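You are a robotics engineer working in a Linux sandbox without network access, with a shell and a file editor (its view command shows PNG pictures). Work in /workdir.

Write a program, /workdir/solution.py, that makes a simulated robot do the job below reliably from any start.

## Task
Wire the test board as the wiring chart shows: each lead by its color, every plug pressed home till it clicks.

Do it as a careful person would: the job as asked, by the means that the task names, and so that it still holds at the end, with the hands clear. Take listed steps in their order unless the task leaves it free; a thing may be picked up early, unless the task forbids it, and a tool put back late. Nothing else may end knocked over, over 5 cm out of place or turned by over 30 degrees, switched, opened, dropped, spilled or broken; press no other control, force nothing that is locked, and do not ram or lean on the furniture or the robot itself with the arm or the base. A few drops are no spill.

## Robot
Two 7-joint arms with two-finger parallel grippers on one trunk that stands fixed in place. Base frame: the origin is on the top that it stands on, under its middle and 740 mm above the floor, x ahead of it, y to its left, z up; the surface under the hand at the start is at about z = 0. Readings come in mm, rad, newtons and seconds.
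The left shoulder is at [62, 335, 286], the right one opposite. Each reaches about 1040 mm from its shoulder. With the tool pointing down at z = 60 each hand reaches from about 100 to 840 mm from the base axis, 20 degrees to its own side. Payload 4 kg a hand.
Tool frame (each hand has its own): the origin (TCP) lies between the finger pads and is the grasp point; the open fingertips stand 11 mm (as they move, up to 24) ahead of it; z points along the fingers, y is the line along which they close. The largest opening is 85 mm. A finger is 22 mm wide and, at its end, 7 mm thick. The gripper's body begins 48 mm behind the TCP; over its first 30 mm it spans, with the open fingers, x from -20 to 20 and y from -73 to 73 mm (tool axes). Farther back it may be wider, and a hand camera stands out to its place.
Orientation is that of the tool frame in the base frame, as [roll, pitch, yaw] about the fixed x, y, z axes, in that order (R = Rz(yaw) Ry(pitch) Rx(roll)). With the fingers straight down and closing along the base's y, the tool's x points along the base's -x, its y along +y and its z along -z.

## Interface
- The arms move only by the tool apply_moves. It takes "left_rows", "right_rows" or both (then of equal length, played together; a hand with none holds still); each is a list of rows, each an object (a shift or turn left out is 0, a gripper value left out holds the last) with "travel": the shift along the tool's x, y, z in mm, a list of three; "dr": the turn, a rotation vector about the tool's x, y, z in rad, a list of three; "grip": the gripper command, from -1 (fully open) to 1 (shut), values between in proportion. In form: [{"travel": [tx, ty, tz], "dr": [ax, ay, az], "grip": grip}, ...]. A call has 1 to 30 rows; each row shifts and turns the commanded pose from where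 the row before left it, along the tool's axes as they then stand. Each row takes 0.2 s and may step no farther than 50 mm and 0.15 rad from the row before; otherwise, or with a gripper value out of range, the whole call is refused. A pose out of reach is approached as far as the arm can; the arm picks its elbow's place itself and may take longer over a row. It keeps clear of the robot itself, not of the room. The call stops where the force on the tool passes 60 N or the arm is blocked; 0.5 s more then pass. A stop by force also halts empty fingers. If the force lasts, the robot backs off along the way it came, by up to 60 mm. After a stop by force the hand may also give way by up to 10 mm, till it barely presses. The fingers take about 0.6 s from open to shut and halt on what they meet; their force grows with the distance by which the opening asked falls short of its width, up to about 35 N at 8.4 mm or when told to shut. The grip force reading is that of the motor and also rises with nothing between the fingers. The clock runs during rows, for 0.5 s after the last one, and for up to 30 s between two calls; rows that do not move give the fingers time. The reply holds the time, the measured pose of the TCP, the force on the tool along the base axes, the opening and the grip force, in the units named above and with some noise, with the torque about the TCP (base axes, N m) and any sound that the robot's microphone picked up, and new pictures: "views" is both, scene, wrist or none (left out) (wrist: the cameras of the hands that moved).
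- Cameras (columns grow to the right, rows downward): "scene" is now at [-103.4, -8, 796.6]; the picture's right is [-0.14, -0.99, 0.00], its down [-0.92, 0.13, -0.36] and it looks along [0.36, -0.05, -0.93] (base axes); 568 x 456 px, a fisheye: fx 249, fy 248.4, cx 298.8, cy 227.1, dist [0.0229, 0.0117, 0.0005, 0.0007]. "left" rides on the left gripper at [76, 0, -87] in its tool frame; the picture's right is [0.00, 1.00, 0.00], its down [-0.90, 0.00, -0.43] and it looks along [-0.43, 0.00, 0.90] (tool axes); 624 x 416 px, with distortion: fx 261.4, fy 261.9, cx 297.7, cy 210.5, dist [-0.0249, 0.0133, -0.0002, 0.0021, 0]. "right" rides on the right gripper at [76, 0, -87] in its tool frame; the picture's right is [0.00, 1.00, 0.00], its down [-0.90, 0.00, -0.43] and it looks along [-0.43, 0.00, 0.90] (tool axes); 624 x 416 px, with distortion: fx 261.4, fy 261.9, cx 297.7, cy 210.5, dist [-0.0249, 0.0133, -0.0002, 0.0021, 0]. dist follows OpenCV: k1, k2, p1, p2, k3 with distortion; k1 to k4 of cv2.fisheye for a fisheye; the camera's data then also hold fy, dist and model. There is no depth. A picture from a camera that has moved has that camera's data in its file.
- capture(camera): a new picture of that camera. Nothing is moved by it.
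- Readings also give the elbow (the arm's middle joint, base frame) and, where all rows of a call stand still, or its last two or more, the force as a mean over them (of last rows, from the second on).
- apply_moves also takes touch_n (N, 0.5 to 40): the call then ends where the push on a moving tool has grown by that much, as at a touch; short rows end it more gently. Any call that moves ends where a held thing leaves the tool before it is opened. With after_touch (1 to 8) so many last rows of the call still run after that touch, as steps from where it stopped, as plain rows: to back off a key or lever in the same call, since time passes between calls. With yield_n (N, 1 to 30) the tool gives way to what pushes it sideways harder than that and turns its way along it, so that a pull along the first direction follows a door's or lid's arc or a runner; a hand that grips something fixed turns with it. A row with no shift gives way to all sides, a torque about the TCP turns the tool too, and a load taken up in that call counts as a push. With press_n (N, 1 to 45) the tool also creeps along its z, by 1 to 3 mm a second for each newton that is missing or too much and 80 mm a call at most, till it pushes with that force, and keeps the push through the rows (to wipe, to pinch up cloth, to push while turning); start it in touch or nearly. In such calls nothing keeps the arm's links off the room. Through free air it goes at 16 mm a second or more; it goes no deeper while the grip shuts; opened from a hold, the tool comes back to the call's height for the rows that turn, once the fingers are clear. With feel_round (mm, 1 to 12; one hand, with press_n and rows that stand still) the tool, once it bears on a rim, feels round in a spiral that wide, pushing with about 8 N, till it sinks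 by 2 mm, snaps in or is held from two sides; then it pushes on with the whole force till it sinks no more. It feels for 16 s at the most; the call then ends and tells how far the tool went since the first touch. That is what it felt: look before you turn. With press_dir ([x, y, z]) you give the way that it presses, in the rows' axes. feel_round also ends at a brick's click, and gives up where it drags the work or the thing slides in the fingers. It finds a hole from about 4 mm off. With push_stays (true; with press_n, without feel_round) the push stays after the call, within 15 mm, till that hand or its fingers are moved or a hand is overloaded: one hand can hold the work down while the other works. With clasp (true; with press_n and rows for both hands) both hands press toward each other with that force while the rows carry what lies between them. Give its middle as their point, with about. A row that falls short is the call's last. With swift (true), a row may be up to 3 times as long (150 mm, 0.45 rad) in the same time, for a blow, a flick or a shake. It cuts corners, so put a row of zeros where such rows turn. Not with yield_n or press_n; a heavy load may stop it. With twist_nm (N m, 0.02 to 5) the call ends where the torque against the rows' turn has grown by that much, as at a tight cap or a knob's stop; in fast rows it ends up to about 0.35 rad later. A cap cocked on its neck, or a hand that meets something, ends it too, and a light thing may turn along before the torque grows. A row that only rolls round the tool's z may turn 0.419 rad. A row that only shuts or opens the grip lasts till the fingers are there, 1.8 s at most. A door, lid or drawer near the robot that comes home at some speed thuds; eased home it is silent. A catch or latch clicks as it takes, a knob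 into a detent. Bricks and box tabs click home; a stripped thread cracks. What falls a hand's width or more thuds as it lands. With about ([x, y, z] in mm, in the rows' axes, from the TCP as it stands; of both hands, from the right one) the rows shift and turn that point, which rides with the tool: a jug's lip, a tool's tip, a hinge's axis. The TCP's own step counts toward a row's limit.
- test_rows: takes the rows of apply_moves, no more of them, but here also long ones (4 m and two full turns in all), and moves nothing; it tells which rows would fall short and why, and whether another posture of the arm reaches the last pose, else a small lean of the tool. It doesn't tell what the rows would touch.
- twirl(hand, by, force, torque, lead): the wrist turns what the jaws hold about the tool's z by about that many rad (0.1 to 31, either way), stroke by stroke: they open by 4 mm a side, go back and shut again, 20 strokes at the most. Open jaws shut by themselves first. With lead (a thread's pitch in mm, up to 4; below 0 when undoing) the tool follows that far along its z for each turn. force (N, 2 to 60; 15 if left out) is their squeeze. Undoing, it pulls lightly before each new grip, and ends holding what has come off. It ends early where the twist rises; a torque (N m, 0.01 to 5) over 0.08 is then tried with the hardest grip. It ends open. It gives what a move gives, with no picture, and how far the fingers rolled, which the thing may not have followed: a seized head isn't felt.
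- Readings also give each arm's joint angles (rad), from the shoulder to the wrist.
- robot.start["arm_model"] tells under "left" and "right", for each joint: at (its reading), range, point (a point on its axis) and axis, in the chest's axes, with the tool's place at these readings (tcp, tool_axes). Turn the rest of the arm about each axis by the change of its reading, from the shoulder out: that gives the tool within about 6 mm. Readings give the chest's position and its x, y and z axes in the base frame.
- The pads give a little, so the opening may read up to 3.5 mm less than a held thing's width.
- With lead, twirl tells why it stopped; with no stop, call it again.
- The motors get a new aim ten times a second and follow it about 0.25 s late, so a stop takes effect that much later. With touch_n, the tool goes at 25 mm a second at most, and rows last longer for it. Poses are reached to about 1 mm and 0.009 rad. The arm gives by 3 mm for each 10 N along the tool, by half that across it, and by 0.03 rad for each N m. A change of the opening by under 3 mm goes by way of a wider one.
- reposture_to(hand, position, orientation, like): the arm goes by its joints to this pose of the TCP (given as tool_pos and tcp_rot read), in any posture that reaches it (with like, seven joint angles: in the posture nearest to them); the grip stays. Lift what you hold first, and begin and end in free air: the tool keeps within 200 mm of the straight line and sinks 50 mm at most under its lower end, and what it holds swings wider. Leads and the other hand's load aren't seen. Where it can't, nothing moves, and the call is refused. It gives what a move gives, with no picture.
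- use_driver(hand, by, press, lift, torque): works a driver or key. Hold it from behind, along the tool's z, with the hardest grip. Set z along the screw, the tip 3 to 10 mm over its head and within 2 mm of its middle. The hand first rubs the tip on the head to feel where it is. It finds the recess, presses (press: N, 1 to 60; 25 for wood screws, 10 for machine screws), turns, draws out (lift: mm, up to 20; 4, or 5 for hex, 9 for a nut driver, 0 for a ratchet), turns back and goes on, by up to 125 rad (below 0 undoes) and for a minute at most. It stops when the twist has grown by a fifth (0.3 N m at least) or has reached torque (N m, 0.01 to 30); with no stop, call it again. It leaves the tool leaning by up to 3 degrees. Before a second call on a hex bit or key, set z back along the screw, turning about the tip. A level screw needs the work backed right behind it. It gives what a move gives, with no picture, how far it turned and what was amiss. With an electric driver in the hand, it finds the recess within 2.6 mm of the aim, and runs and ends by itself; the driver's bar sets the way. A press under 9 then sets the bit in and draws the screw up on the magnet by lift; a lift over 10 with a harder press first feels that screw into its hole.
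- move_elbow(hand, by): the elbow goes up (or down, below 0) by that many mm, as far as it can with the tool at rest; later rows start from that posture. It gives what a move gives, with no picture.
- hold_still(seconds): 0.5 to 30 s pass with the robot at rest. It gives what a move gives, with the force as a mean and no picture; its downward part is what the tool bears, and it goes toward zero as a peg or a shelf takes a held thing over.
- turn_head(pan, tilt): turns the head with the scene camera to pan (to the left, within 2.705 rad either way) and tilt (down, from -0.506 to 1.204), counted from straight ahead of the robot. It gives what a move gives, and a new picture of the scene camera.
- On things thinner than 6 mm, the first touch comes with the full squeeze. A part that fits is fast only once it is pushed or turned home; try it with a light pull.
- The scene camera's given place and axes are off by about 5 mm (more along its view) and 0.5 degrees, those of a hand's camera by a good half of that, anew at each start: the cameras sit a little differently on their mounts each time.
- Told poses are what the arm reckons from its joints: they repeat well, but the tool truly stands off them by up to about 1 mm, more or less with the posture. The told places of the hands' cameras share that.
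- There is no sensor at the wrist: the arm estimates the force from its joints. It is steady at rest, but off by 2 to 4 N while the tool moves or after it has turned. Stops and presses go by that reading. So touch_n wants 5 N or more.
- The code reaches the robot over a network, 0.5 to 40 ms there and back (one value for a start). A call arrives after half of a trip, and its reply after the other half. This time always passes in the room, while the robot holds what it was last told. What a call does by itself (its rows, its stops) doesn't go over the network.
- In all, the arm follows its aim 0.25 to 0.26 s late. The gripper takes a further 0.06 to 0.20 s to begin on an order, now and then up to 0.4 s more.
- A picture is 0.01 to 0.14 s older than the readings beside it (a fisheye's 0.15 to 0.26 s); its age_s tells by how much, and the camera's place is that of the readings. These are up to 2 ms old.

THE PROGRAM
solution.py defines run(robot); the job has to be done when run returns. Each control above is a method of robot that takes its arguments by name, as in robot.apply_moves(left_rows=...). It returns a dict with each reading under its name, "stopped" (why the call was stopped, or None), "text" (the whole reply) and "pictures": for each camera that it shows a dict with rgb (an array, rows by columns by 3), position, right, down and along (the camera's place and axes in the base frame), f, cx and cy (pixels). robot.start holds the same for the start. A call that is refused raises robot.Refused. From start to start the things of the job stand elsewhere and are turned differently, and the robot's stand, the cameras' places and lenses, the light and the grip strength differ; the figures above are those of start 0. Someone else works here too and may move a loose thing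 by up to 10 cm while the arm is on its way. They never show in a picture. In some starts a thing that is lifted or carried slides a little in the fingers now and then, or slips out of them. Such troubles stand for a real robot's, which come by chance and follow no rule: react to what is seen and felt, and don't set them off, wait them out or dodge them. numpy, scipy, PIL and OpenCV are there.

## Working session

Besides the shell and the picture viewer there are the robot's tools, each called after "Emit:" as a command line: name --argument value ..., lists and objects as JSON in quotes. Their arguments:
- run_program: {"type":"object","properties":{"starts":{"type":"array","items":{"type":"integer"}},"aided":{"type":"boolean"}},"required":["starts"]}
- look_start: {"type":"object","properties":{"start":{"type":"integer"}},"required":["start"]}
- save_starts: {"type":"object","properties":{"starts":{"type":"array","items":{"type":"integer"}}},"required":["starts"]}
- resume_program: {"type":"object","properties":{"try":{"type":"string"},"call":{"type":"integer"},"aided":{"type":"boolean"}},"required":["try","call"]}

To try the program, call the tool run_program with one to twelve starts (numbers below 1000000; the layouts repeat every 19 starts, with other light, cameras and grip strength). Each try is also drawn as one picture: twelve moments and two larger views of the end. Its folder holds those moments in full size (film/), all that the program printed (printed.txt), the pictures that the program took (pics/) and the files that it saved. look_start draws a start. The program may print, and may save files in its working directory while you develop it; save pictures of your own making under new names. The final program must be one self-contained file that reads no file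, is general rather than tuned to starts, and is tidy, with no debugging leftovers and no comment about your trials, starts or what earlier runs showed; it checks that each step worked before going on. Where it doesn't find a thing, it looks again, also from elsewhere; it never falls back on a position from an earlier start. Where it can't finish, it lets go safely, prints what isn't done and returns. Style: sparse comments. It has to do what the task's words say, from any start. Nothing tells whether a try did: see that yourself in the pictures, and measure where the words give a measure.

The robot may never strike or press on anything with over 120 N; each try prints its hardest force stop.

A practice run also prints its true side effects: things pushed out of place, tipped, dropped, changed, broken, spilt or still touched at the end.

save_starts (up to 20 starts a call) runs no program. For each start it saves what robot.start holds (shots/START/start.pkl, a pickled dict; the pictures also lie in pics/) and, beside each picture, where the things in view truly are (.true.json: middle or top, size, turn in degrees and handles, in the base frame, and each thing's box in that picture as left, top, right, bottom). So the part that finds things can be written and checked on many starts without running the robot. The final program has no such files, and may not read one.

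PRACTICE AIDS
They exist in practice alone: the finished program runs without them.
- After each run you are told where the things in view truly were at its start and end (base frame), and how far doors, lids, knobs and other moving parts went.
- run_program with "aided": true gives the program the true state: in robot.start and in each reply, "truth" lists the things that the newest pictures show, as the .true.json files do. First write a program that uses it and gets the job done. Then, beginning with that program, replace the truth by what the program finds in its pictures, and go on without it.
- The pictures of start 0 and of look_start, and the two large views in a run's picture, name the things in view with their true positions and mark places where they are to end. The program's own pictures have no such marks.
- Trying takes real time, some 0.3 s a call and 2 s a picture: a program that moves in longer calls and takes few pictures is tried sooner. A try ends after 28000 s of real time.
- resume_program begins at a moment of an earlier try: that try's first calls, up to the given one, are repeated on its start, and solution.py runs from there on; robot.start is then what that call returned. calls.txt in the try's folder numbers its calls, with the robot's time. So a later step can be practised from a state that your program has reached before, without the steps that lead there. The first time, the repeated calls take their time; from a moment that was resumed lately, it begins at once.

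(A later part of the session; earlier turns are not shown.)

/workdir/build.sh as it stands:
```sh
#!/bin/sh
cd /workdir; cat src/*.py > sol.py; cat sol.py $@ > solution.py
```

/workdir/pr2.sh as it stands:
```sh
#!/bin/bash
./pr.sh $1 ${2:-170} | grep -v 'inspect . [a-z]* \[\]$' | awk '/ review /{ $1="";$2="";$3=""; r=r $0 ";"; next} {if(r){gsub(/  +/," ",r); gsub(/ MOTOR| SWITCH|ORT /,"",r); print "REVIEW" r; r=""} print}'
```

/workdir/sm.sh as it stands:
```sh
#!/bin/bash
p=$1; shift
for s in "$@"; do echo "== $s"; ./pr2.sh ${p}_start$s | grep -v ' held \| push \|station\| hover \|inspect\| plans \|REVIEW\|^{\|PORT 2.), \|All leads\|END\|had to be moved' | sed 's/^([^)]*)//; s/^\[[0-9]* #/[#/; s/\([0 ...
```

Emit:
run_program --starts '[117,73]' --aided true

```text
start 117: the program ran to its end; ended at 189 s after 70 calls; force stops 0; side effects: none; picture: runs/027_start117/film.png
truly, at the start (base frame, mm): red lead middle [284.0, -265.0, 3.0]; red plug middle [178.0, -226.0, 7.0], turned -100.0 degrees; red plug middle [171.0, -267.0, 7.0], turned -100.0 degrees; yellow lead middle [303.0, 198.0, 12.0]; yellow plug middle [197.0, 167.0, 7.0], turned -66.0 degrees; yellow plug middle [214.0, 129.0, 7.0], turned -65.0 degrees; green lead middle [286.0, -209.0, 15.0]; green plug middle [207.0, -131.0, 7.0], turned -84.0 degrees; green plug middle [212.0, -173.0, 7.0], turned -83.0 degrees; blue lead middle [362.0, 266.0, 3.0]; blue plug middle [261.0, 322.0, 7.0], turned -109.0 degrees; blue plug middle [248.0, 282.0, 7.0], turned -109.0 degrees; white lead middle [237.0, -455.0, 3.0]; white plug middle [161.0, -369.0, 7.0], turned -128.0 degrees; wiring chart middle [606.0, 21.0, 133.0], turned -91.0 degrees
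truly, at the end (base frame, mm): red lead middle [284.0, -265.0, 3.0]; red plug middle [178.0, -226.0, 7.0], turned -100.0 degrees; red plug middle [171.0, -267.0, 7.0], turned -100.0 degrees; yellow lead middle [303.0, 198.0, 12.0]; yellow plug middle [197.0, 167.0, 7.0], turned -66.0 degrees; yellow plug middle [214.0, 129.0, 7.0], turned -65.0 degrees; green lead middle [286.0, -209.0, 15.0]; green plug middle [207.0, -131.0, 7.0], turned -84.0 degrees; green plug middle [212.0, -173.0, 7.0], turned -83.0 degrees; blue lead middle [362.0, 266.0, 3.0]; blue plug middle [261.0, 322.0, 7.0], turned -109.0 degrees; blue plug middle [248.0, 282.0, 7.0], turned -109.0 degrees; white lead middle [237.0, -455.0, 3.0]; white plug middle [161.0, -369.0, 7.0], turned -128.0 degrees; white plug middle [135.0, -402.0, 7.0], turned -128.0 degrees; green gear middle [240.0, 550.0, 6.0], turned 46.0 degrees
]], 'green': [[215.0, -173.0, 8.0], [211.0, -131.0, 8.0], [230.0, 560.0, 8.0], [256.0, 542.0, 7.0]], 'blue': [[253.0, 282.0, 8.0], [263.0, 319.0, 8.0]], 'white': [[164.0, -368.0, 7.0], [137.0, -401.0, 8.0], [318.0, -204.0, 20.0], [309.0, -126.0, 20.0]]}
Not done: red plug in BATTERY, red plug in POWER, yellow plug in LEFT MOTOR, yellow plug in PORT 2, green plug in RIGHT MOTOR, green plug in PORT 3, blue plug in INTAKE MOTOR, blue plug in PORT 5, white plug in BUMP SWITCH, white plug in PORT 8

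start 73: the program ran to its end; ended at 181 s after 69 calls; force stops 0; side effects: none; picture: runs/027_start73/film.png
truly, at the start (base frame, mm): red lead middle [443.0, -241.0, 3.0]; red plug middle [330.0, -233.0, 7.0], turned -83.0 degrees; red plug middle [334.0, -275.0, 7.0], turned -83.0 degrees; yellow lead middle [272.0, 307.0, 4.0]; yellow plug middle [165.0, 303.0, 7.0], turned -91.0 degrees; yellow plug middle [164.0, 261.0, 7.0], turned -91.0 degrees; green lead middle [351.0, -158.0, 3.0]; green plug middle [235.0, -167.0, 7.0], turned -69.0 degrees; green plug middle [250.0, -206.0, 7.0], turned -69.0 degrees; blue lead middle [263.0, 383.0, 3.0]; white lead middle [274.0, -331.0, 3.0]; white plug middle [160.0, -312.0, 7.0], turned -89.0 degrees; white plug middle [161.0, -354.0, 7.0], turned -89.0 degrees; wiring chart middle [600.0, 68.0, 133.0], turned -89.0 degrees
truly, at the end (base frame, mm): red lead middle [443.0, -241.0, 3.0]; red plug middle [330.0, -233.0, 7.0], turned -83.0 degrees; red plug middle [334.0, -275.0, 7.0], turned -83.0 degrees; yellow lead middle [272.0, 307.0, 4.0]; yellow plug middle [165.0, 303.0, 7.0], turned -91.0 degrees; yellow plug middle [164.0, 261.0, 7.0], turned -91.0 degrees; green lead middle [351.0, -158.0, 3.0]; green plug middle [235.0, -167.0, 7.0], turned -69.0 degrees; green plug middle [250.0, -206.0, 7.0], turned -69.0 degrees; blue lead middle [263.0, 383.0, 3.0]; white lead middle [274.0, -331.0, 3.0]; white plug middle [160.0, -312.0, 7.0], turned -89.0 degrees; white plug middle [161.0, -354.0, 7.0], turned -89.0 degrees; green gear middle [240.0, 650.0, 6.0], turned 46.0 degrees; red gear middle [240.0, 555.0, 6.0], turned 97.0 degrees; brass pinion middle [320.0, 660.0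, 12.0], turned 29.0 degrees
0]], 'green': [[250.0, -206.0, 9.0], [235.0, -169.0, 9.0], [224.0, 645.0, 8.0], [252.0, 662.0, 8.0]], 'blue': [[176.0, 455.0, 8.0], [156.0, 418.0, 8.0]], 'white': [[161.0, -356.0, 7.0], [160.0, -314.0, 7.0], [374.0, 205.0, 23.0], [312.0, -109.0, 22.0]]}
Not done: red plug in BATTERY, red plug in POWER, yellow plug in LEFT MOTOR, yellow plug in PORT 2, green plug in RIGHT MOTOR, green plug in PORT 3, blue plug in INTAKE MOTOR, blue plug in PORT 5, white plug in BUMP SWITCH, white plug in PORT 8
```

```bash
cd /workdir && head -3 runs/027_start117/printed.txt | cut -c1-420; head -2 runs/027_start73/printed.txt; ./build.sh dbg.py
```

```text
3 [364. -20.   0.] [515.5  21.6   0. ]
4 [364. -16.   0.] [514.6  23.4   0. ]
[156 #66] {'red': ('BATTERY', 'POWER'), 'yellow': ('LEFT MOTOR', 'PORT 2'), 'green': ('RIGHT MOTOR', 'PORT 3'), 'blue': ('INTAKE MOTOR', 'PORT 5'), 'white': ('BUMP SWITCH', 'PORT 8')} [(array([359.7, -21.1,   0.1]), array([ 1.3,  5.5, -6.4,  0. , -0. ,  0. ])), (array([361.2, -18.9,  -0.1]), array([ 1.2,  0.5,  6.2, -0. , -0. ,  0. ]))]
3 [360.  76.   0.] [503.3  66.3   0. ]
4 [360.  80.   0.] [504.1  66.5   0. ]
```

Emit:
run_program --starts '[27,29,94,117,39,41,42,63,47,50,91,69]' --aided true

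```text
start 27: the program ran to its end; ended at 1172 s after 648 calls; force stops 0; side effects: none; picture: runs/028_start27/film.png
truly, at the start (base frame, mm): red lead middle [449.0, -268.0, 3.0]; red plug middle [336.0, -256.0, 7.0], turned -86.0 degrees; red plug middle [339.0, -298.0, 7.0], turned -86.0 degrees; yellow lead middle [234.0, 291.0, 3.0]; yellow plug middle [134.0, 256.0, 7.0], turned -77.0 degrees; yellow plug middle [143.0, 215.0, 7.0], turned -77.0 degrees; green lead middle [306.0, -234.0, 3.0]; green plug middle [222.0, -155.0, 7.0], turned -123.0 degrees; green plug middle [199.0, -190.0, 7.0], turned -123.0 degrees; blue lead middle [256.0, 462.0, 3.0]; white lead middle [315.0, -308.0, 3.0]; white plug middle [219.0, -258.0, 7.0], turned -65.0 degrees; white plug middle [237.0, -296.0, 7.0], turned -65.0 degrees; wiring chart middle [614.0, 118.0, 133.0], turned -90.0 degrees
truly, at the end (base frame, mm): red lead middle [374.0, 94.0, 73.0]; red plug middle [324.0, 16.0, 55.0], turned -90.0 degrees; red plug middle [433.0, 43.0, 57.0], turned 31.0 degrees; yellow lead middle [366.0, 162.0, 110.0]; yellow plug middle [302.0, 109.0, 53.0], turned -90.0 degrees; yellow plug middle [315.0, 217.0, 56.0], turned 90.0 degrees; green lead middle [348.0, 1.0, 129.0]; blue lead middle [337.0, 205.0, 71.0]; blue plug middle [355.0, 140.0, 53.0], turned -90.0 degrees; blue plug middle [420.0, 217.0, 56.0], turned 90.0 degrees; white lead middle [334.0, -12.0, 79.0]; white plug middle [420.0, -70.0, 49.0], turned 90.0 degrees; white plug middle [355.0, 47.0, 53.0], turned 91.0 degrees; green gear middle [240.0, 650.0, 6.0], turned 46.0 degrees; red gear middle [240.0, 555.0, 6.0], turned 97.0 degrees; brass pinion middle [320.0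, 660.0, 12.0], turned 29.0 degrees
POWER 0.57 2.0
[1160 #643] review BATTERY 0.89 0.1
[1160 #643] review LEFT MOTOR 0.94 1.0
[1160 #643] review PORT 2 0.89 3.5
[1160 #643] review PORT 3 0.76 5.5
[1160 #643] review RIGHT MOTOR 0.86 0.0
[1160 #643] review INTAKE MOTOR 0.83 0.0
[1160 #643] review PORT 5 0.61 1.1
[1160 #643] review PORT 8 0.78 0.0
[1160 #643] review BUMP SWITCH 0.47 -1.5
All leads are wired as the chart shows.
[1171 #647] END 10 cpu 99 ['snap', 'snap', 'snap', 'snap', 'snap', 'snap', 'snap', 'snap', 'snap', 'snap']

start 29: the program ran to its end; ended at 871 s after 475 calls; force stops 0; side effects: none; picture: runs/028_start29/film.png
truly, at the start (base frame, mm): red lead middle [449.0, -257.0, 3.0]; red plug middle [336.0, -253.0, 7.0], turned -81.0 degrees; red plug middle [342.0, -294.0, 7.0], turned -81.0 degrees; yellow lead middle [263.0, 305.0, 3.0]; yellow plug middle [163.0, 339.0, 7.0], turned -116.0 degrees; yellow plug middle [145.0, 301.0, 7.0], turned -116.0 degrees; green lead middle [463.0, -141.0, 3.0]; green plug middle [345.0, -145.0, 7.0], turned -60.0 degrees; green plug middle [366.0, -182.0, 7.0], turned -60.0 degrees; blue lead middle [427.0, 482.0, 3.0]; blue plug middle [315.0, 459.0, 7.0], turned -68.0 degrees; blue plug middle [331.0, 420.0, 7.0], turned -68.0 degrees; white lead middle [247.0, -256.0, 3.0]; white plug middle [137.0, -217.0, 7.0], turned -89.0 degrees; white plug middle [138.0, -259.0, 7.0], turned -89.0 degrees; wiring chart middle [587.0, 156.0, 133.0], turned -94.0 degrees
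truly, at the end (base frame, mm): red lead middle [406.0, 57.0, 76.0]; red plug middle [324.0, 16.0, 55.0], turned -91.0 degrees; yellow lead middle [346.0, 146.0, 144.0]; yellow plug middle [302.0, 109.0, 53.0], turned 90.0 degrees; yellow plug middle [315.0, 217.0, 56.0], turned 90.0 degrees; green lead middle [348.0, 3.0, 108.0]; green plug middle [302.0, 78.0, 53.0], turned 89.0 degrees; green plug middle [315.0, -83.0, 56.0], turned -90.0 degrees; blue lead middle [403.0, 234.0, 90.0]; blue plug middle [355.0, 140.0, 53.0], turned -90.0 degrees; blue plug middle [420.0, 217.0, 56.0], turned -90.0 degrees; white lead middle [336.0, -36.0, 70.0]; white plug middle [420.0, -70.0, 49.0], turned 90.0 degrees; white plug middle [355.0, 47.0, 53.0], turned -90.0 degrees; green gear middle [240.0, 650.0, 6.0], turned 46.0 degrees; red gear middle [240.0, 555.0, 6.0], turned 97.0 degrees
 review BATTERY 0.68 1.4
[860 #470] review POWER 0.55 -0.6
[860 #470] review PORT 2 0.79 1.7
[860 #470] review LEFT MOTOR 0.93 1.0
[860 #470] review PORT 3 0.77 1.9
[860 #470] review RIGHT MOTOR 0.83 1.4
[860 #470] review INTAKE MOTOR 0.49 1.4
[860 #470] review PORT 5 0.92 0.5
[860 #470] review BUMP SWITCH 0.64 -1.7
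[860 #470] review PORT 8 0.75 -1.2
All leads are wired as the chart shows.
[870 #474] END 10 cpu 68 ['snap', 'snap', 'snap', 'snap', 'snap', 'snap', 'snap', 'snap', 'snap', 'snap']

start 94: the program ran to its end; ended at 3129 s after 1560 calls; force stops 0; side effects: none; picture: runs/028_start94/film.png
truly, at the start (base frame, mm): red lead middle [280.0, -275.0, 3.0]; red plug middle [170.0, -245.0, 7.0], turned -95.0 degrees; red plug middle [167.0, -287.0, 7.0], turned -95.0 degrees; yellow lead middle [315.0, 263.0, 27.0]; yellow plug middle [209.0, 276.0, 7.0], turned -80.0 degrees; yellow plug middle [216.0, 234.0, 7.0], turned -80.0 degrees; green lead middle [280.0, -144.0, 3.0]; green plug middle [164.0, -122.0, 7.0], turned -79.0 degrees; green plug middle [172.0, -164.0, 7.0], turned -79.0 degrees; blue lead middle [296.0, 395.0, 3.0]; blue plug middle [184.0, 373.0, 7.0], turned -90.0 degrees; white lead middle [508.0, -298.0, 3.0]; white plug middle [393.0, -301.0, 7.0], turned -78.0 degrees; white plug middle [402.0, -342.0, 7.0], turned -78.0 degrees; wiring chart middle [602.0, 32.0, 133.0], turned -84.0 degrees; lift motor middle [325.0, 530.0, 17.0], turned -86.0 degrees
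truly, at the end (base frame, mm): red lead middle [394.0, 79.0, 66.0]; red plug middle [324.0, 16.0, 55.0], turned -180.0 degrees; red plug middle [432.0, 43.0, 57.0], turned 31.0 degrees; yellow lead middle [313.0, 166.0, 82.0]; yellow plug middle [302.0, 109.0, 53.0], turned -90.0 degrees; yellow plug middle [315.0, 218.0, 56.0], turned -90.0 degrees; green lead middle [365.0, -1.0, 74.0]; green plug middle [315.0, -82.0, 56.0], turned 90.0 degrees; green plug middle [302.0, 77.0, 53.0], turned -90.0 degrees; blue lead middle [296.0, 395.0, 3.0]; blue plug middle [184.0, 373.0, 7.0], turned -90.0 degrees; white lead middle [353.0, -12.0, 89.0]; white plug middle [420.0, -70.0, 49.0], turned 90.0 degrees; white plug middle [354.0, 49.0, 56.0], turned -90.0 degrees; green gear middle [240.0, 650.0, 6.0], turned 46.0 degrees; red gear middle [240.0, 555.0, 6.0], turned 97.0 degrees
review POWER 0.72 1.5
[3119 #1556] review BATTERY 0.93 0.5
[3119 #1556] review PORT 2 0.87 0.5
[3119 #1556] review LEFT MOTOR 0.74 0.0
[3119 #1556] review PORT 3 0.77 1.5
[3119 #1556] review RIGHT MOTOR 0.95 0.9
[3119 #1556] review PORT 8 0.56 1.3
[3119 #1556] review BUMP SWITCH 0.65 -1.0
Not done: blue plug in INTAKE MOTOR, blue plug in PORT 5
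[3128 #1559] END 8 cpu 329 ['snap', 'snap', 'snap', 'snap', 'snap', 'snap', 'snap', 'snap', 'pop', 'pop', 'pop', 'snap', 'snap', 'pop', 'snap', 'snap']

start 117: the program ran to its end; ended at 1020 s after 532 calls; force stops 0; side effects: none; picture: runs/028_start117/film.png
truly, at the start (base frame, mm): red lead middle [284.0, -265.0, 3.0]; red plug middle [178.0, -226.0, 7.0], turned -100.0 degrees; red plug middle [171.0, -267.0, 7.0], turned -100.0 degrees; yellow lead middle [303.0, 198.0, 12.0]; yellow plug middle [197.0, 167.0, 7.0], turned -66.0 degrees; yellow plug middle [214.0, 129.0, 7.0], turned -65.0 degrees; green lead middle [286.0, -209.0, 15.0]; green plug middle [207.0, -131.0, 7.0], turned -84.0 degrees; green plug middle [212.0, -173.0, 7.0], turned -83.0 degrees; blue lead middle [362.0, 266.0, 3.0]; blue plug middle [261.0, 322.0, 7.0], turned -109.0 degrees; blue plug middle [248.0, 282.0, 7.0], turned -109.0 degrees; white lead middle [237.0, -455.0, 3.0]; white plug middle [161.0, -369.0, 7.0], turned -128.0 degrees; wiring chart middle [606.0, 21.0, 133.0], turned -91.0 degrees
truly, at the end (base frame, mm): red lead middle [408.0, -70.0, 65.0]; red plug middle [324.0, -84.0, 55.0], turned -121.0 degrees; red plug middle [433.0, -59.0, 58.0], turned -177.0 degrees; yellow lead middle [267.0, 92.0, 94.0]; yellow plug middle [302.0, 10.0, 53.0], turned -89.0 degrees; yellow plug middle [315.0, 117.0, 56.0], turned 90.0 degrees; green lead middle [264.0, -116.0, 69.0]; green plug middle [301.0, -22.0, 53.0], turned -90.0 degrees; green plug middle [315.0, -183.0, 56.0], turned 90.0 degrees; blue lead middle [357.0, 130.0, 79.0]; blue plug middle [355.0, 40.0, 53.0], turned -90.0 degrees; blue plug middle [420.0, 117.0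, 56.0], turned 89.0 degrees; white lead middle [337.0, -133.0, 67.0]; white plug middle [420.0, -170.0, 49.0], turned 90.0 degrees; white plug middle [355.0, -52.0, 53.0], turned -90.0 degrees; green gear middle [240.0, 550.0, 6.0], turned 46.0 degrees
BATTERY 0.81 2.0
[1009 #527] review POWER 0.95 1.8
[1009 #527] review LEFT MOTOR 0.87 0.0
[1009 #527] review PORT 2 0.86 2.2
[1009 #527] review PORT 3 0.95 -0.8
[1009 #527] review RIGHT MOTOR 0.61 5.0
[1009 #527] review INTAKE MOTOR 0.90 1.5
[1009 #527] review PORT 5 0.89 1.0
[1009 #527] review BUMP SWITCH 0.63 0.0
[1009 #527] review PORT 8 0.78 1.3
All leads are wired as the chart shows.
[1019 #531] END 10 cpu 79 ['snap', 'snap', 'snap', 'snap', 'snap', 'snap', 'snap', 'snap', 'snap', 'snap']

start 39: the program ran to its end; ended at 975 s after 520 calls; force stops 0; side effects: none; picture: runs/028_start39/film.png
truly, at the start (base frame, mm): red lead middle [469.0, -347.0, 3.0]; red plug middle [357.0, -324.0, 7.0], turned -91.0 degrees; red plug middle [357.0, -366.0, 7.0], turned -91.0 degrees; yellow lead middle [281.0, 112.0, 36.0]; yellow plug middle [189.0, 182.0, 7.0], turned -116.0 degrees; yellow plug middle [205.0, 154.0, 7.0], turned -121.0 degrees; green lead middle [303.0, -240.0, 3.0]; green plug middle [192.0, -217.0, 7.0], turned -60.0 degrees; green plug middle [213.0, -253.0, 7.0], turned -60.0 degrees; blue lead middle [280.0, 256.0, 3.0]; blue plug middle [198.0, 337.0, 7.0], turned -124.0 degrees; blue plug middle [175.0, 302.0, 7.0], turned -124.0 degrees; white lead middle [479.0, -429.0, 3.0]; white plug middle [364.0, -424.0, 7.0], turned -82.0 degrees; white plug middle [370.0, -466.0, 7.0], turned -82.0 degrees; wiring chart middle [608.0, -5.0, 133.0], turned -94.0 degrees
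truly, at the end (base frame, mm): red lead middle [414.0, -50.0, 74.0]; red plug middle [324.0, -84.0, 54.0], turned -89.0 degrees; red plug middle [432.0, -57.0, 57.0], turned 121.0 degrees; yellow lead middle [319.0, 72.0, 148.0]; yellow plug middle [302.0, 10.0, 53.0], turned -90.0 degrees; yellow plug middle [315.0, 117.0, 56.0], turned 90.0 degrees; green lead middle [349.0, -106.0, 79.0]; blue lead middle [337.0, 112.0, 77.0]; blue plug middle [355.0, 40.0, 53.0], turned -90.0 degrees; blue plug middle [420.0, 117.0, 56.0], turned 90.0 degrees; white lead middle [438.0, -87.0, 98.0]; white plug middle [355.0, -52.0, 53.0], turned -90.0 degrees; green gear middle [240.0, 550.0, 6.0], turned 46.0 degrees; brass pinion middle [320.0, 560.0, 12.0], turned 29.0 degrees; black pinion middle [320.0, 500.0, 6.0], turned 80.0 degrees; red gear middle [240.0, 455.0, 6.0], turned 97.0 degrees
eview BATTERY 0.53 -0.5
[965 #516] review POWER 0.67 0.6
[965 #516] review LEFT MOTOR 0.61 0.0
[965 #516] review PORT 2 0.83 0.7
[965 #516] review PORT 3 0.86 1.0
[965 #516] review RIGHT MOTOR 0.82 -0.2
[965 #516] review INTAKE MOTOR 0.86 -1.0
[965 #516] review PORT 5 0.58 0.0
[965 #516] review PORT 8 0.77 -1.2
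[965 #516] review BUMP SWITCH 0.76 -1.0
All leads are wired as the chart shows.
[974 #519] END 10 cpu 80 ['snap', 'snap', 'snap', 'snap', 'snap', 'snap', 'snap', 'snap', 'snap', 'snap']

start 41: the program ran to its end; ended at 1348 s after 701 calls; force stops 0; side effects: none; picture: runs/028_start41/film.png
truly, at the start (base frame, mm): red lead middle [284.0, -265.0, 3.0]; red plug middle [171.0, -267.0, 7.0], turned -100.0 degrees; yellow lead middle [303.0, 198.0, 12.0]; yellow plug middle [197.0, 167.0, 7.0], turned -66.0 degrees; yellow plug middle [214.0, 129.0, 7.0], turned -65.0 degrees; green lead middle [286.0, -209.0, 15.0]; green plug middle [207.0, -131.0, 7.0], turned -84.0 degrees; green plug middle [212.0, -173.0, 7.0], turned -83.0 degrees; blue lead middle [362.0, 266.0, 3.0]; blue plug middle [261.0, 322.0, 7.0], turned -109.0 degrees; blue plug middle [248.0, 282.0, 7.0], turned -109.0 degrees; white lead middle [237.0, -455.0, 3.0]; white plug middle [161.0, -369.0, 7.0], turned -128.0 degrees; wiring chart middle [606.0, 21.0, 133.0], turned -91.0 degrees; lift motor middle [325.0, 430.0, 17.0], turned -86.0 degrees
truly, at the end (base frame, mm): red lead middle [409.0, -97.0, 72.0]; yellow lead middle [360.0, 86.0, 137.0]; yellow plug middle [303.0, 10.0, 55.0], turned -90.0 degrees; yellow plug middle [316.0, 117.0, 56.0], turned 90.0 degrees; green lead middle [270.0, -106.0, 69.0]; blue lead middle [437.0, 50.0, 94.0]; blue plug middle [355.0, 40.0, 53.0], turned -90.0 degrees; blue plug middle [420.0, 117.0, 56.0], turned 90.0 degrees; white lead middle [335.0, -133.0, 68.0]; green gear middle [240.0, 550.0, 6.0], turned 46.0 degrees; brass pinion middle [320.0, 560.0, 12.0], turned 29.0 degrees; black pinion middle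 [320.0, 500.0, 6.0], turned 80.0 degrees; red gear middle [240.0, 455.0, 6.0], turned 97.0 degrees; lift motor middle [325.0, 430.0, 17.0], turned -86.0 degrees; cover plate middle [410.0, 497.0, 20.0], turned -90.0 degrees; plate rest middle [410.0, 495.0, 7.0], turned -90.0 degrees
336 #696] review POWER 0.93 -0.5
[1336 #696] review PORT 2 0.80 1.5
[1336 #696] review LEFT MOTOR 0.93 2.0
[1336 #696] review PORT 3 0.85 -0.3
[1336 #696] review RIGHT MOTOR 0.64 0.3
[1336 #696] review PORT 5 0.83 -0.7
[1336 #696] review INTAKE MOTOR 0.94 1.4
[1336 #696] review PORT 8 0.75 -0.6
[1336 #696] review BUMP SWITCH 0.65 0.5
All leads are wired as the chart shows.
[1347 #700] END 10 cpu 129 ['snap', 'snap', 'snap', 'snap', 'snap', 'snap', 'snap', 'pop', 'snap', 'snap', 'snap', 'snap']

start 42: the program ran to its end; ended at 4569 s after 2193 calls; force stops 0; side effects: none; picture: runs/028_start42/film.png
truly, at the start (base frame, mm): red lead middle [274.0, -160.0, 3.0]; red plug middle [157.0, -156.0, 7.0], turned -67.0 degrees; red plug middle [174.0, -194.0, 7.0], turned -67.0 degrees; yellow lead middle [414.0, 317.0, 3.0]; yellow plug middle [301.0, 338.0, 7.0], turned -90.0 degrees; yellow plug middle [301.0, 297.0, 7.0], turned -90.0 degrees; green lead middle [240.0, -137.0, 5.0]; green plug middle [148.0, -68.0, 7.0], turned -113.0 degrees; green plug middle [131.0, -106.0, 7.0], turned -113.0 degrees; blue lead middle [253.0, 349.0, 3.0]; white lead middle [270.0, -377.0, 3.0]; white plug middle [162.0, -337.0, 7.0], turned -100.0 degrees; wiring chart middle [609.0, 88.0, 133.0], turned -86.0 degrees; lift motor middle [325.0, 530.0, 17.0], turned -86.0 degrees
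truly, at the end (base frame, mm): red lead middle [387.0, 86.0, 81.0]; red plug middle [324.0, 16.0, 54.0], turned -180.0 degrees; red plug middle [432.0, 42.0, 56.0], turned 32.0 degrees; yellow lead middle [373.0, 275.0, 77.0]; yellow plug middle [396.0, 313.0, 8.0], turned -118.0 degrees; yellow plug middle [316.0, 217.0, 56.0], turned -91.0 degrees; green lead middle [265.0, -14.0, 60.0]; green plug middle [315.0, -83.0, 56.0], turned 90.0 degrees; green plug middle [302.0, 78.0, 53.0], turned -90.0 degrees; blue lead middle [269.0, 202.0, 36.0]; blue plug middle [213.0, 243.0, 8.0], turned 23.0 degrees; blue plug middle [348.0, 248.0, 20.0], turned -150.0 degrees; white lead middle [336.0, -33.0, 64.0]; white plug middle [420.0, -70.0, 49.0], turned 90.0 degrees; white plug middle [355.0, 48.0, 53.0], turned -90.0 degrees; green gear middle [240.0, 650.0, 6.0], turned 46.0 degrees
e hand has no room at the plug.
[4558 #2187] review POWER 0.72 9.5
[4558 #2187] review BATTERY 0.71 5.1
[4558 #2187] review LEFT MOTOR 0.55 9.0
[4558 #2187] review RIGHT MOTOR 0.58 7.4
[4558 #2187] review PORT 3 0.67 9.0
[4558 #2187] review PORT 5 0.00 4.0
[4558 #2187] review PORT 8 0.32 3.2
[4558 #2187] review BUMP SWITCH 0.31 -2.0
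Not done: yellow plug in PORT 2, blue plug in INTAKE MOTOR, blue plug in PORT 5
[4568 #2191] END 7 cpu 441 ['snap', 'snap', 'snap', 'snap', 'snap', 'snap', 'snap']

start 63: the program ran to its end; ended at 1100 s after 580 calls; force stops 0; side effects: none; picture: runs/028_start63/film.png
truly, at the start (base frame, mm): red lead middle [349.0, -417.0, 3.0]; red plug middle [238.0, -395.0, 7.0], turned -91.0 degrees; red plug middle [237.0, -437.0, 7.0], turned -91.0 degrees; yellow lead middle [339.0, 166.0, 3.0]; yellow plug middle [230.0, 198.0, 7.0], turned -98.0 degrees; yellow plug middle [224.0, 157.0, 7.0], turned -98.0 degrees; green lead middle [148.0, -285.0, 3.0]; green plug middle [125.0, -171.0, 7.0], turned -128.0 degrees; green plug middle [99.0, -204.0, 7.0], turned -128.0 degrees; blue lead middle [155.0, 201.0, 3.0]; blue plug middle [57.0, 201.0, 7.0], turned -105.0 degrees; blue plug middle [46.0, 161.0, 7.0], turned -105.0 degrees; white lead middle [189.0, -462.0, 3.0]; wiring chart middle [517.0, -125.0, 133.0], turned -90.0 degrees
truly, at the end (base frame, mm): red lead middle [300.0, -113.0, 73.0]; red plug middle [224.0, -134.0, 54.0], turned -149.0 degrees; red plug middle [332.0, -108.0, 57.0], turned 151.0 degrees; yellow lead middle [246.0, -8.0, 82.0]; yellow plug middle [215.0, 67.0, 56.0], turned -90.0 degrees; yellow plug middle [202.0, -41.0, 53.0], turned 90.0 degrees; green lead middle [259.0, -131.0, 101.0]; green plug middle [215.0, -233.0, 56.0], turned 90.0 degrees; green plug middle [202.0, -72.0, 53.0], turned 90.0 degrees; blue lead middle [272.0, 80.0, 74.0]; blue plug middle [320.0, 67.0, 56.0], turned -91.0 degrees; blue plug middle [255.0, -10.0, 53.0], turned 90.0 degrees; white lead middle [263.0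, -136.0, 72.0]; white plug middle [255.0, -103.0, 53.0], turned -90.0 degrees; white plug middle [320.0, -220.0, 49.0], turned 90.0 degrees; black pinion middle [220.0, 450.0, 6.0], turned 80.0 degrees
RY 0.62 7.0
[1080 #567] review PORT 2 0.96 1.5
[1080 #567] review LEFT MOTOR 0.95 1.5
[1080 #567] review PORT 3 0.70 3.2
[1080 #567] review RIGHT MOTOR 0.80 1.6
[1080 #567] review PORT 5 0.55 -0.5
[1080 #567] review INTAKE MOTOR 0.89 0.0
[1080 #567] review PORT 8 0.30 -1.8
[1088 #571] review PORT 8* 0.71 -1.8
[1088 #571] review BUMP SWITCH 0.36 -1.2
All leads are wired as the chart shows.
[1099 #575] END 10 cpu 89 ['snap', 'snap', 'snap', 'snap', 'snap', 'snap', 'snap', 'snap', 'snap', 'snap']

start 47: the program ran to its end; ended at 1099 s after 591 calls; force stops 0; side effects: none; picture: runs/028_start47/film.png
truly, at the start (base frame, mm): red lead middle [229.0, -326.0, 3.0]; red plug middle [131.0, -274.0, 7.0], turned -69.0 degrees; red plug middle [146.0, -314.0, 7.0], turned -69.0 degrees; yellow lead middle [285.0, 174.0, 3.0]; yellow plug middle [171.0, 191.0, 7.0], turned -88.0 degrees; yellow plug middle [172.0, 149.0, 7.0], turned -88.0 degrees; green lead middle [398.0, -299.0, 3.0]; green plug middle [281.0, -288.0, 7.0], turned -76.0 degrees; green plug middle [291.0, -329.0, 7.0], turned -76.0 degrees; blue lead middle [192.0, 159.0, 5.0]; blue plug middle [76.0, 151.0, 7.0], turned -71.0 degrees; blue plug middle [90.0, 111.0, 7.0], turned -71.0 degrees; white lead middle [268.0, -431.0, 3.0]; white plug middle [154.0, -450.0, 7.0], turned -70.0 degrees; white plug middle [169.0, -489.0, 7.0], turned -70.0 degrees; wiring chart middle [524.0, -48.0, 133.0], turned -89.0 degrees
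truly, at the end (base frame, mm): red lead middle [374.0, -100.0, 68.0]; red plug middle [274.0, -134.0, 54.0], turned -150.0 degrees; red plug middle [382.0, -108.0, 56.0], turned 0.0 degrees; yellow lead middle [311.0, 1.0, 89.0]; yellow plug middle [252.0, -41.0, 53.0], turned -90.0 degrees; yellow plug middle [265.0, 67.0, 56.0], turned -90.0 degrees; green lead middle [226.0, -159.0, 133.0]; green plug middle [252.0, -73.0, 53.0], turned 89.0 degrees; green plug middle [265.0, -233.0, 56.0], turned 90.0 degrees; blue lead middle [356.0, 29.0, 67.0]; blue plug middle [370.0, 67.0, 56.0], turned 91.0 degrees; blue plug middle [305.0, -10.0, 53.0], turned 89.0 degrees; white lead middle [292.0, -189.0, 80.0]; white plug middle [370.0, -220.0, 49.0], turned 90.0 degrees; white plug middle [306.0, -103.0, 53.0], turned -90.0 degrees; brass pinion middle [270.0, 510.0, 12.0], turned 29.0 degrees
POWER 0.73 1.4
[1082 #585] review BATTERY 0.71 1.0
[1082 #585] review LEFT MOTOR 0.90 0.5
[1082 #585] review PORT 2 0.85 1.5
[1082 #585] review RIGHT MOTOR 0.78 0.1
[1082 #585] review PORT 3 0.79 1.7
[1082 #585] review INTAKE MOTOR 0.81 0.1
[1082 #585] review PORT 5 0.78 1.0
[1082 #585] review BUMP SWITCH 0.61 0.0
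[1082 #585] review PORT 8 0.86 -0.5
All leads are wired as the chart shows.
[1098 #590] END 10 cpu 92 ['snap', 'snap', 'snap', 'snap', 'snap', 'snap', 'snap', 'snap', 'snap', 'snap']

start 50: the program ran to its end; ended at 926 s after 488 calls; force stops 0; side effects: none; picture: runs/028_start50/film.png
truly, at the start (base frame, mm): red lead middle [291.0, -208.0, 3.0]; red plug middle [177.0, -206.0, 7.0], turned -80.0 degrees; red plug middle [184.0, -248.0, 7.0], turned -80.0 degrees; yellow lead middle [237.0, 213.0, 13.0]; yellow plug middle [161.0, 286.0, 7.0], turned -119.0 degrees; yellow plug middle [141.0, 249.0, 7.0], turned -119.0 degrees; green lead middle [514.0, -171.0, 3.0]; green plug middle [401.0, -151.0, 7.0], turned -90.0 degrees; green plug middle [401.0, -193.0, 7.0], turned -90.0 degrees; blue lead middle [359.0, 356.0, 3.0]; blue plug middle [244.0, 352.0, 7.0], turned -78.0 degrees; blue plug middle [253.0, 311.0, 7.0], turned -78.0 degrees; white lead middle [326.0, -357.0, 3.0]; white plug middle [224.0, -304.0, 7.0], turned -107.0 degrees; white plug middle [212.0, -344.0, 7.0], turned -107.0 degrees; wiring chart middle [598.0, 129.0, 133.0], turned -95.0 degrees
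truly, at the end (base frame, mm): red lead middle [414.0, 43.0, 70.0]; red plug middle [324.0, 16.0, 54.0], turned -120.0 degrees; yellow lead middle [329.0, 204.0, 86.0]; yellow plug middle [302.0, 110.0, 53.0], turned 91.0 degrees; yellow plug middle [315.0, 217.0, 56.0], turned 89.0 degrees; green lead middle [340.0, -1.0, 91.0]; green plug middle [302.0, 79.0, 53.0], turned 90.0 degrees; green plug middle [315.0, -83.0, 56.0], turned -90.0 degrees; blue lead middle [347.0, 229.0, 104.0]; blue plug middle [420.0, 217.0, 56.0], turned 90.0 degrees; blue plug middle [355.0, 140.0, 53.0], turned 90.0 degrees; white lead middle [339.0, -44.0, 69.0]; white plug middle [420.0, -70.0, 49.0], turned 91.0 degrees; white plug middle [355.0, 48.0, 53.0], turned -90.0 degrees; green gear middle [240.0, 650.0, 6.0], turned 46.0 degrees; red gear middle [240.0, 555.0, 6.0], turned 97.0 degrees
2] review BATTERY 0.67 3.5
[914 #482] review POWER 0.80 0.4
[914 #482] review PORT 2 0.76 2.0
[914 #482] review LEFT MOTOR 0.57 0.1
[914 #482] review RIGHT MOTOR 0.85 0.1
[914 #482] review PORT 3 0.74 2.2
[914 #482] review PORT 5 0.80 0.2
[914 #482] review INTAKE MOTOR 0.95 2.0
[914 #482] review PORT 8 0.75 1.5
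[914 #482] review BUMP SWITCH 0.68 -1.5
All leads are wired as the chart shows.
[925 #487] END 10 cpu 73 ['snap', 'snap', 'snap', 'snap', 'snap', 'snap', 'snap', 'snap', 'snap', 'snap']

start 91: the program ran to its end; ended at 1530 s after 793 calls; force stops 1, the hardest at 114 N; side effects: none; picture: runs/028_start91/film.png
truly, at the start (base frame, mm): red lead middle [457.0, -229.0, 3.0]; red plug middle [345.0, -215.0, 7.0], turned -87.0 degrees; red plug middle [347.0, -257.0, 7.0], turned -87.0 degrees; yellow lead middle [498.0, 380.0, 3.0]; yellow plug middle [391.0, 340.0, 7.0], turned -58.0 degrees; yellow plug middle [412.0, 304.0, 7.0], turned -59.0 degrees; green lead middle [237.0, -111.0, 3.0]; green plug middle [206.0, -18.0, 7.0], turned -82.0 degrees; green plug middle [212.0, -60.0, 7.0], turned -82.0 degrees; blue lead middle [299.0, 336.0, 3.0]; blue plug middle [201.0, 396.0, 7.0], turned -111.0 degrees; blue plug middle [186.0, 357.0, 7.0], turned -111.0 degrees; white lead middle [314.0, -350.0, 3.0]; white plug middle [200.0, -334.0, 7.0], turned -87.0 degrees; white plug middle [202.0, -376.0, 7.0], turned -87.0 degrees; wiring chart middle [608.0, 73.0, 133.0], turned -86.0 degrees
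truly, at the end (base frame, mm): red lead middle [407.0, 58.0, 78.0]; red plug middle [324.0, 16.0, 54.0], turned -90.0 degrees; yellow lead middle [255.0, 180.0, 119.0]; yellow plug middle [302.0, 110.0, 53.0], turned 90.0 degrees; green lead middle [347.0, 24.0, 78.0]; green plug middle [315.0, -83.0, 56.0], turned 90.0 degrees; green plug middle [302.0, 78.0, 53.0], turned -90.0 degrees; blue lead middle [339.0, 202.0, 69.0]; white lead middle [360.0, -38.0, 68.0]; white plug middle [355.0, 47.0, 53.0], turned -90.0 degrees; green gear middle [240.0, 650.0, 6.0], turned 46.0 degrees; red gear middle [240.0, 555.0, 6.0], turned 97.0 degrees; brass pinion middle [320.0, 660.0, 12.0], turned 29.0 degrees; black pinion middle [320.0, 600.0, 6.0], turned 80.0 degrees; lift motor middle [325.0, 530.0, 17.0], turned -86.0 degrees; cover plate middle [410.0, 597.0, 20.0], turned -90.0 degrees
w POWER 0.72 0.4
[1518 #788] review PORT 2 0.84 0.5
[1518 #788] review LEFT MOTOR 0.81 1.0
[1518 #788] review RIGHT MOTOR 0.76 -1.0
[1518 #788] review PORT 3 0.81 0.8
[1518 #788] review PORT 5 0.90 1.5
[1518 #788] review INTAKE MOTOR 0.90 0.0
[1518 #788] review PORT 8 0.57 -2.0
[1518 #788] review BUMP SWITCH 0.76 -0.5
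All leads are wired as the chart shows.
[1529 #792] END 10 cpu 156 ['snap', 'snap', 'snap', 'snap', 'snap', 'snap', 'snap', 'snap', 'snap', 'pop,', 'pop', 'snap', 'snap', 'snap']

start 69: the program ran to its end; ended at 1239 s after 673 calls; force stops 0; side effects: none; picture: runs/028_start69/film.png
truly, at the start (base frame, mm): red lead middle [291.0, -208.0, 3.0]; red plug middle [177.0, -206.0, 7.0], turned -80.0 degrees; red plug middle [184.0, -248.0, 7.0], turned -80.0 degrees; yellow lead middle [237.0, 213.0, 13.0]; yellow plug middle [161.0, 286.0, 7.0], turned -119.0 degrees; yellow plug middle [141.0, 249.0, 7.0], turned -119.0 degrees; green lead middle [514.0, -171.0, 3.0]; green plug middle [401.0, -151.0, 7.0], turned -90.0 degrees; green plug middle [401.0, -193.0, 7.0], turned -90.0 degrees; blue lead middle [359.0, 356.0, 3.0]; blue plug middle [244.0, 352.0, 7.0], turned -78.0 degrees; blue plug middle [253.0, 311.0, 7.0], turned -78.0 degrees; white lead middle [326.0, -357.0, 3.0]; white plug middle [224.0, -304.0, 7.0], turned -107.0 degrees; white plug middle [212.0, -344.0, 7.0], turned -107.0 degrees; wiring chart middle [598.0, 129.0, 133.0], turned -95.0 degrees
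truly, at the end (base frame, mm): red lead middle [397.0, 86.0, 67.0]; red plug middle [324.0, 16.0, 54.0], turned -149.0 degrees; red plug middle [432.0, 42.0, 56.0], turned 1.0 degrees; yellow lead middle [323.0, 123.0, 116.0]; yellow plug middle [315.0, 215.0, 58.0], turned 90.0 degrees; yellow plug middle [302.0, 109.0, 54.0], turned 89.0 degrees; green lead middle [343.0, -3.0, 93.0]; blue lead middle [338.0, 216.0, 78.0]; blue plug middle [355.0, 140.0, 53.0], turned -90.0 degrees; blue plug middle [420.0, 217.0, 56.0], turned 90.0 degrees; white lead middle [380.0, -30.0, 75.0]; white plug middle [355.0, 47.0, 53.0], turned 91.0 degrees; white plug middle [420.0, -70.0, 49.0], turned 90.0 degrees; green gear middle [240.0, 650.0, 6.0], turned 46.0 degrees; red gear middle [240.0, 555.0, 6.0], turned 97.0 degrees; brass pinion middle [320.0, 660.0, 12.0], turned 29.0 degrees
OWER 0.45 -0.2
[1217 #664] review LEFT MOTOR 0.96 6.2
[1217 #664] review PORT 2 0.86 3.3
[1217 #664] review PORT 3 0.81 0.8
[1217 #664] review RIGHT MOTOR 0.89 1.4
[1217 #664] review PORT 5 0.86 0.6
[1217 #664] review INTAKE MOTOR 0.90 1.0
[1217 #664] review PORT 8 0.25 2.7
[1226 #668] review PORT 8* 0.37 -1.2
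[1226 #668] review BUMP SWITCH 0.62 0.0
All leads are wired as the chart shows.
[1238 #672] END 10 cpu 95 ['snap', 'snap', 'snap', 'snap', 'snap', 'snap', 'snap', 'snap', 'snap', 'snap']
```

```bash
cd /workdir; cp -r src v/src028; N=45 ./sm.sh 028 91 94 42
```

```text
== 91
PO BA IN PO5 BU PO8 LE PO2 RI [#454] regrip [(22.0), (-22.0)] 19.4
The green lead: the hand has no room at the plug.
[#474] regrip [(22.0), (-22.0)] 20.1
The green lead: the hand has no room at the plug.
[#485] tow left 0 [204 49 32.1] 30 [0 0 -1.] [0 -0 -0.6] The green lead: the fingers closed on more than its lead.
!! [958 #509] apply_moves stopped in row 3 (right hand): the force on the tool passed its limit at 114 N (the readings are from after the stop); the commanded pose is now
The green lead: the plug slipped out of the fingers.
[#556] search white [[375, -100, 20], [424, 141, 23], [528, 280, 7], [375, -71, 21]]
[#560] tow right 1 [420 -5 42.2] 30 [0 0 -1.] [-0 0 -0.7] pinched 14 [#574] laid [439 -180 11.5] 134 14.1
BU [#634] regrip [(-22.0), (22.0)] 21.3
The green lead: the hand has no room at the plug.
[#657] regrip [(-22.0), (22.0)] 21.3
The green lead: the hand has no room at the plug.
[#674] tow left 1 [224 70 35.3] 36 [0 0 -1.] [-28 3 4.] pinched 3 [#691] laid [201 -60 11.7] 78 2.3
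RI PO3 

== 94
PO BA [#178] search blue [[185, 414, 8], [203, 367, 18]]
The blue lead: no loose plug of it is to be seen.
[#226] search blue [[186, 414, 8], [187, 372, 8]]
The blue lead: no loose plug of it is to be seen.
[#275] search blue [[194, 409, 9], [192, 372, 7]]
The blue lead: no loose plug of it is to be seen.
The white lead: the plug can't be stood upright for BUMP SWITCH.
[#320] laid [359 -319 8.1] -1 15.9
BU PO8 LE PO2 RI PO3 [#606] search blue [[186, 372, 8], [186, 414, 8]]
The blue lead: no loose plug of it is to be seen.
!! [1177 #628] reposture_to None pop []
[#657] search blue [[186, 372, 7], [186, 414, 7]]
!! [1244 #658] reposture_to stopped (right hand): the arm was blocked; the commanded pose is now the measured one pop []
The blue lead: no loose plug of it is to be seen.
!! [1318 #697] apply_moves None pop []
BU [#762] search yellow [[254, 151, 19], [245, -295, 8], [395, 187, 20], [232, 137, 9]]
LE [#831] search blue [[184, 396, 18], [187, 365, 8], [-266, 146, 9]]
The blue lead: no loose plug of it is to be seen.
[#890] search white [[376, -43, 23], [320, -13, 20], [323, -11, 50], [423, 278, 74]]
[#896] tow left 3 [391 13 44.3] 13 [0 0 -1.] [-68 -23 6.5] pinched 0 The white lead: the fingers missed its cable.
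[#961] search white [[420, -112, 22], [561, 245, 9], [320, 273, 21], [700, 166, 7]]
The white lead: no loose plug of it is to be seen.
[#1017] search white [[423, 265, 22], [333, 173, 21], [562, -208, 8], [310, -28, 23]]
The white lead: no loose plug of it is to be seen.
The white lead: the right hand fell 8 mm short (stopped in row 8 (right hand): touch by as much as was asked; the commanded pose now lies on the row's line, as far along 
[#1103] search white [[455, -140, 7], [320, -33, 21], [397, 103, 20], [324, -10, 55]]
[#1122] over white {'green'}
[#1122] tow left 3 [389 21 51.6] 13 [0 -0 -0.9] [-65 -17 11.3] pinched 0 The white lead: the fingers missed its cable.
[#1146] tow left 2 [398 -14 46.1] 36 [0 0 -1.] [-92 -30 4.9] pinched 2 [#1163] laid [179 -21 15.1] -46 2.3
[#1198] search blue [[189, 419, 7], [184, 395, 18], [189, 363, 10], [212, 364, 21]]
The blue lead: no loose plug of it is to be seen.
[#1258] search blue [[187, 414, 7], [191, 372, 7], [-228, 131, 7]]
The blue lead: no loose plug of it is to be seen.
[#1306] search blue [[186, 414, 7], [186, 372, 7], [-263, 144, 8]]
The blue lead: no loose plug of it is to be seen.
!! [2696 #1339] apply_moves None pop []
BU PO8 [#1438] search blue [[196, 418, 14], [185, 373, 8]]
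The blue lead: no loose plug of it is to be seen.
[#1486] search blue [[185, 413, 8], [188, 370, 8], [-225, 134, 9]]
The blue lead: no loose plug of it is to be seen.
[#1536] search blue [[186, 414, 8], [186, 372, 8], [-270, 147, 7]]
The blue lead: no loose plug of it is to be seen.
Not done: blue plug in INTAKE MOTOR, blue plug in PORT 5

== 42
[#59] over red {'green'}
[#102] search blue [[148, 381, 8], [164, 418, 8]]
The blue lead: no loose plug of it is to be seen.
[#152] search blue [[142, 403, 8], [140, 377, 8], [163, 423, 8]]
The blue lead: no loose plug of it is to be seen.
[#208] search blue [[146, 386, 7], [142, 426, 8], [176, 407, 20], [139, 358, 7]]
The blue lead: no loose plug of it is to be seen.
BU PO8 The yellow lead: the plug didn't click into LEFT MOTOR.
[#415] laid [420 380 15.1] -122 15.9
[#465] search yellow [[419, 343, 11], [296, 296, 21], [361, 370, 7]]
The yellow lead: the plug is no longer where it was.
[#531] search yellow [[411, 365, 7], [299, 299, 17], [361, 373, 7]]
The yellow lead: the hand has no room at the plug.
RI PO3 PO BA [#755] search blue [[159, 421, 20], [159, 373, 9]]
The blue lead: the plug didn't click into PORT 5.
[#853] laid [399 400 10.9] 116 15.9
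[#902] search blue [[235, 304, 9], [422, 390, 8]]
The blue lead: the plug didn't click into PORT 5.
[#986] laid [179 59 19.3] 58 13.9
[#1028] search blue [[197, 62, 9], [338, 316, 21], [354, 333, 9], [607, -204, 7]]
[#1050] regrip [(22.0), (-22.0)] 0.0
The blue lead: the fingers didn't close on the plug's sides.
[#1103] search yellow [[312, 318, 7], [401, 329, 18], [359, 357, 7]]
[#1110] over yellow {'blue'}
[#1153] search blue [[209, 47, 8], [349, 318, 9]]
[#1172] regrip [(22.0), (-22.0)] 0.0
The blue lead: the fingers didn't close on the plug's sides.
[#1221] search blue [[212, 64, 22], [355, 316, 10]]
The blue lead: no loose plug of it is to be seen.
[#1311] search white [[333, 280, 39], [524, 644, 8], [586, 661, 8]]
The white lead: no loose plug of it is to be seen.
[#1392] search green [[308, -105, 23], [300, -135, 7], [716, 36, 7], [724, -21, 7]]
The green lead: no loose plug of it is to be seen.
[#1448] search blue [[214, 64, 9], [353, 324, 21], [391, 332, 7]]
[#1465] tow left 0 [242 67 48.1] 36 [0 0 -1.] [-27 1 -10.3] pinched 0 The blue lead: the fingers missed its cable.
[#1512] search blue [[216, 54, 10], [369, 336, 7], [378, 303, 7]]
[#1528] tow left 0 [215 62 51.1] 30 [0 0 -1.] [0 0 -0.7] pinched 0 The blue lead: the fingers missed its cable.
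[#1554] tow left 0 [232 63 39.3] 36 [0 0 -1.] [-25 0 -10.8] pinched 1 [#1567] laid [160 39 16.5] 14 1.2
The blue lead: the plug didn't click into PORT 5.
[#1671] laid [179 219 20.5] -92 15.9
The yellow lead: the hand has no room at the plug.
[#1719] tow left 1 [392 302 37.4] 30 [0 0 -1.] [-0 1 7.1] pinched 0 The yellow lead: the fingers missed its cable.
[#1758] regrip [(22.0), (-22.0)] 0.0
The yellow lead: the fingers didn't close on the plug's sides.
[#1778] tow left 1 [358 310 37.] 36 [0 0 -1.] [-38 5 7.5] pinched 3 [#1790] laid [460 359 0.4] -157 3.5
```

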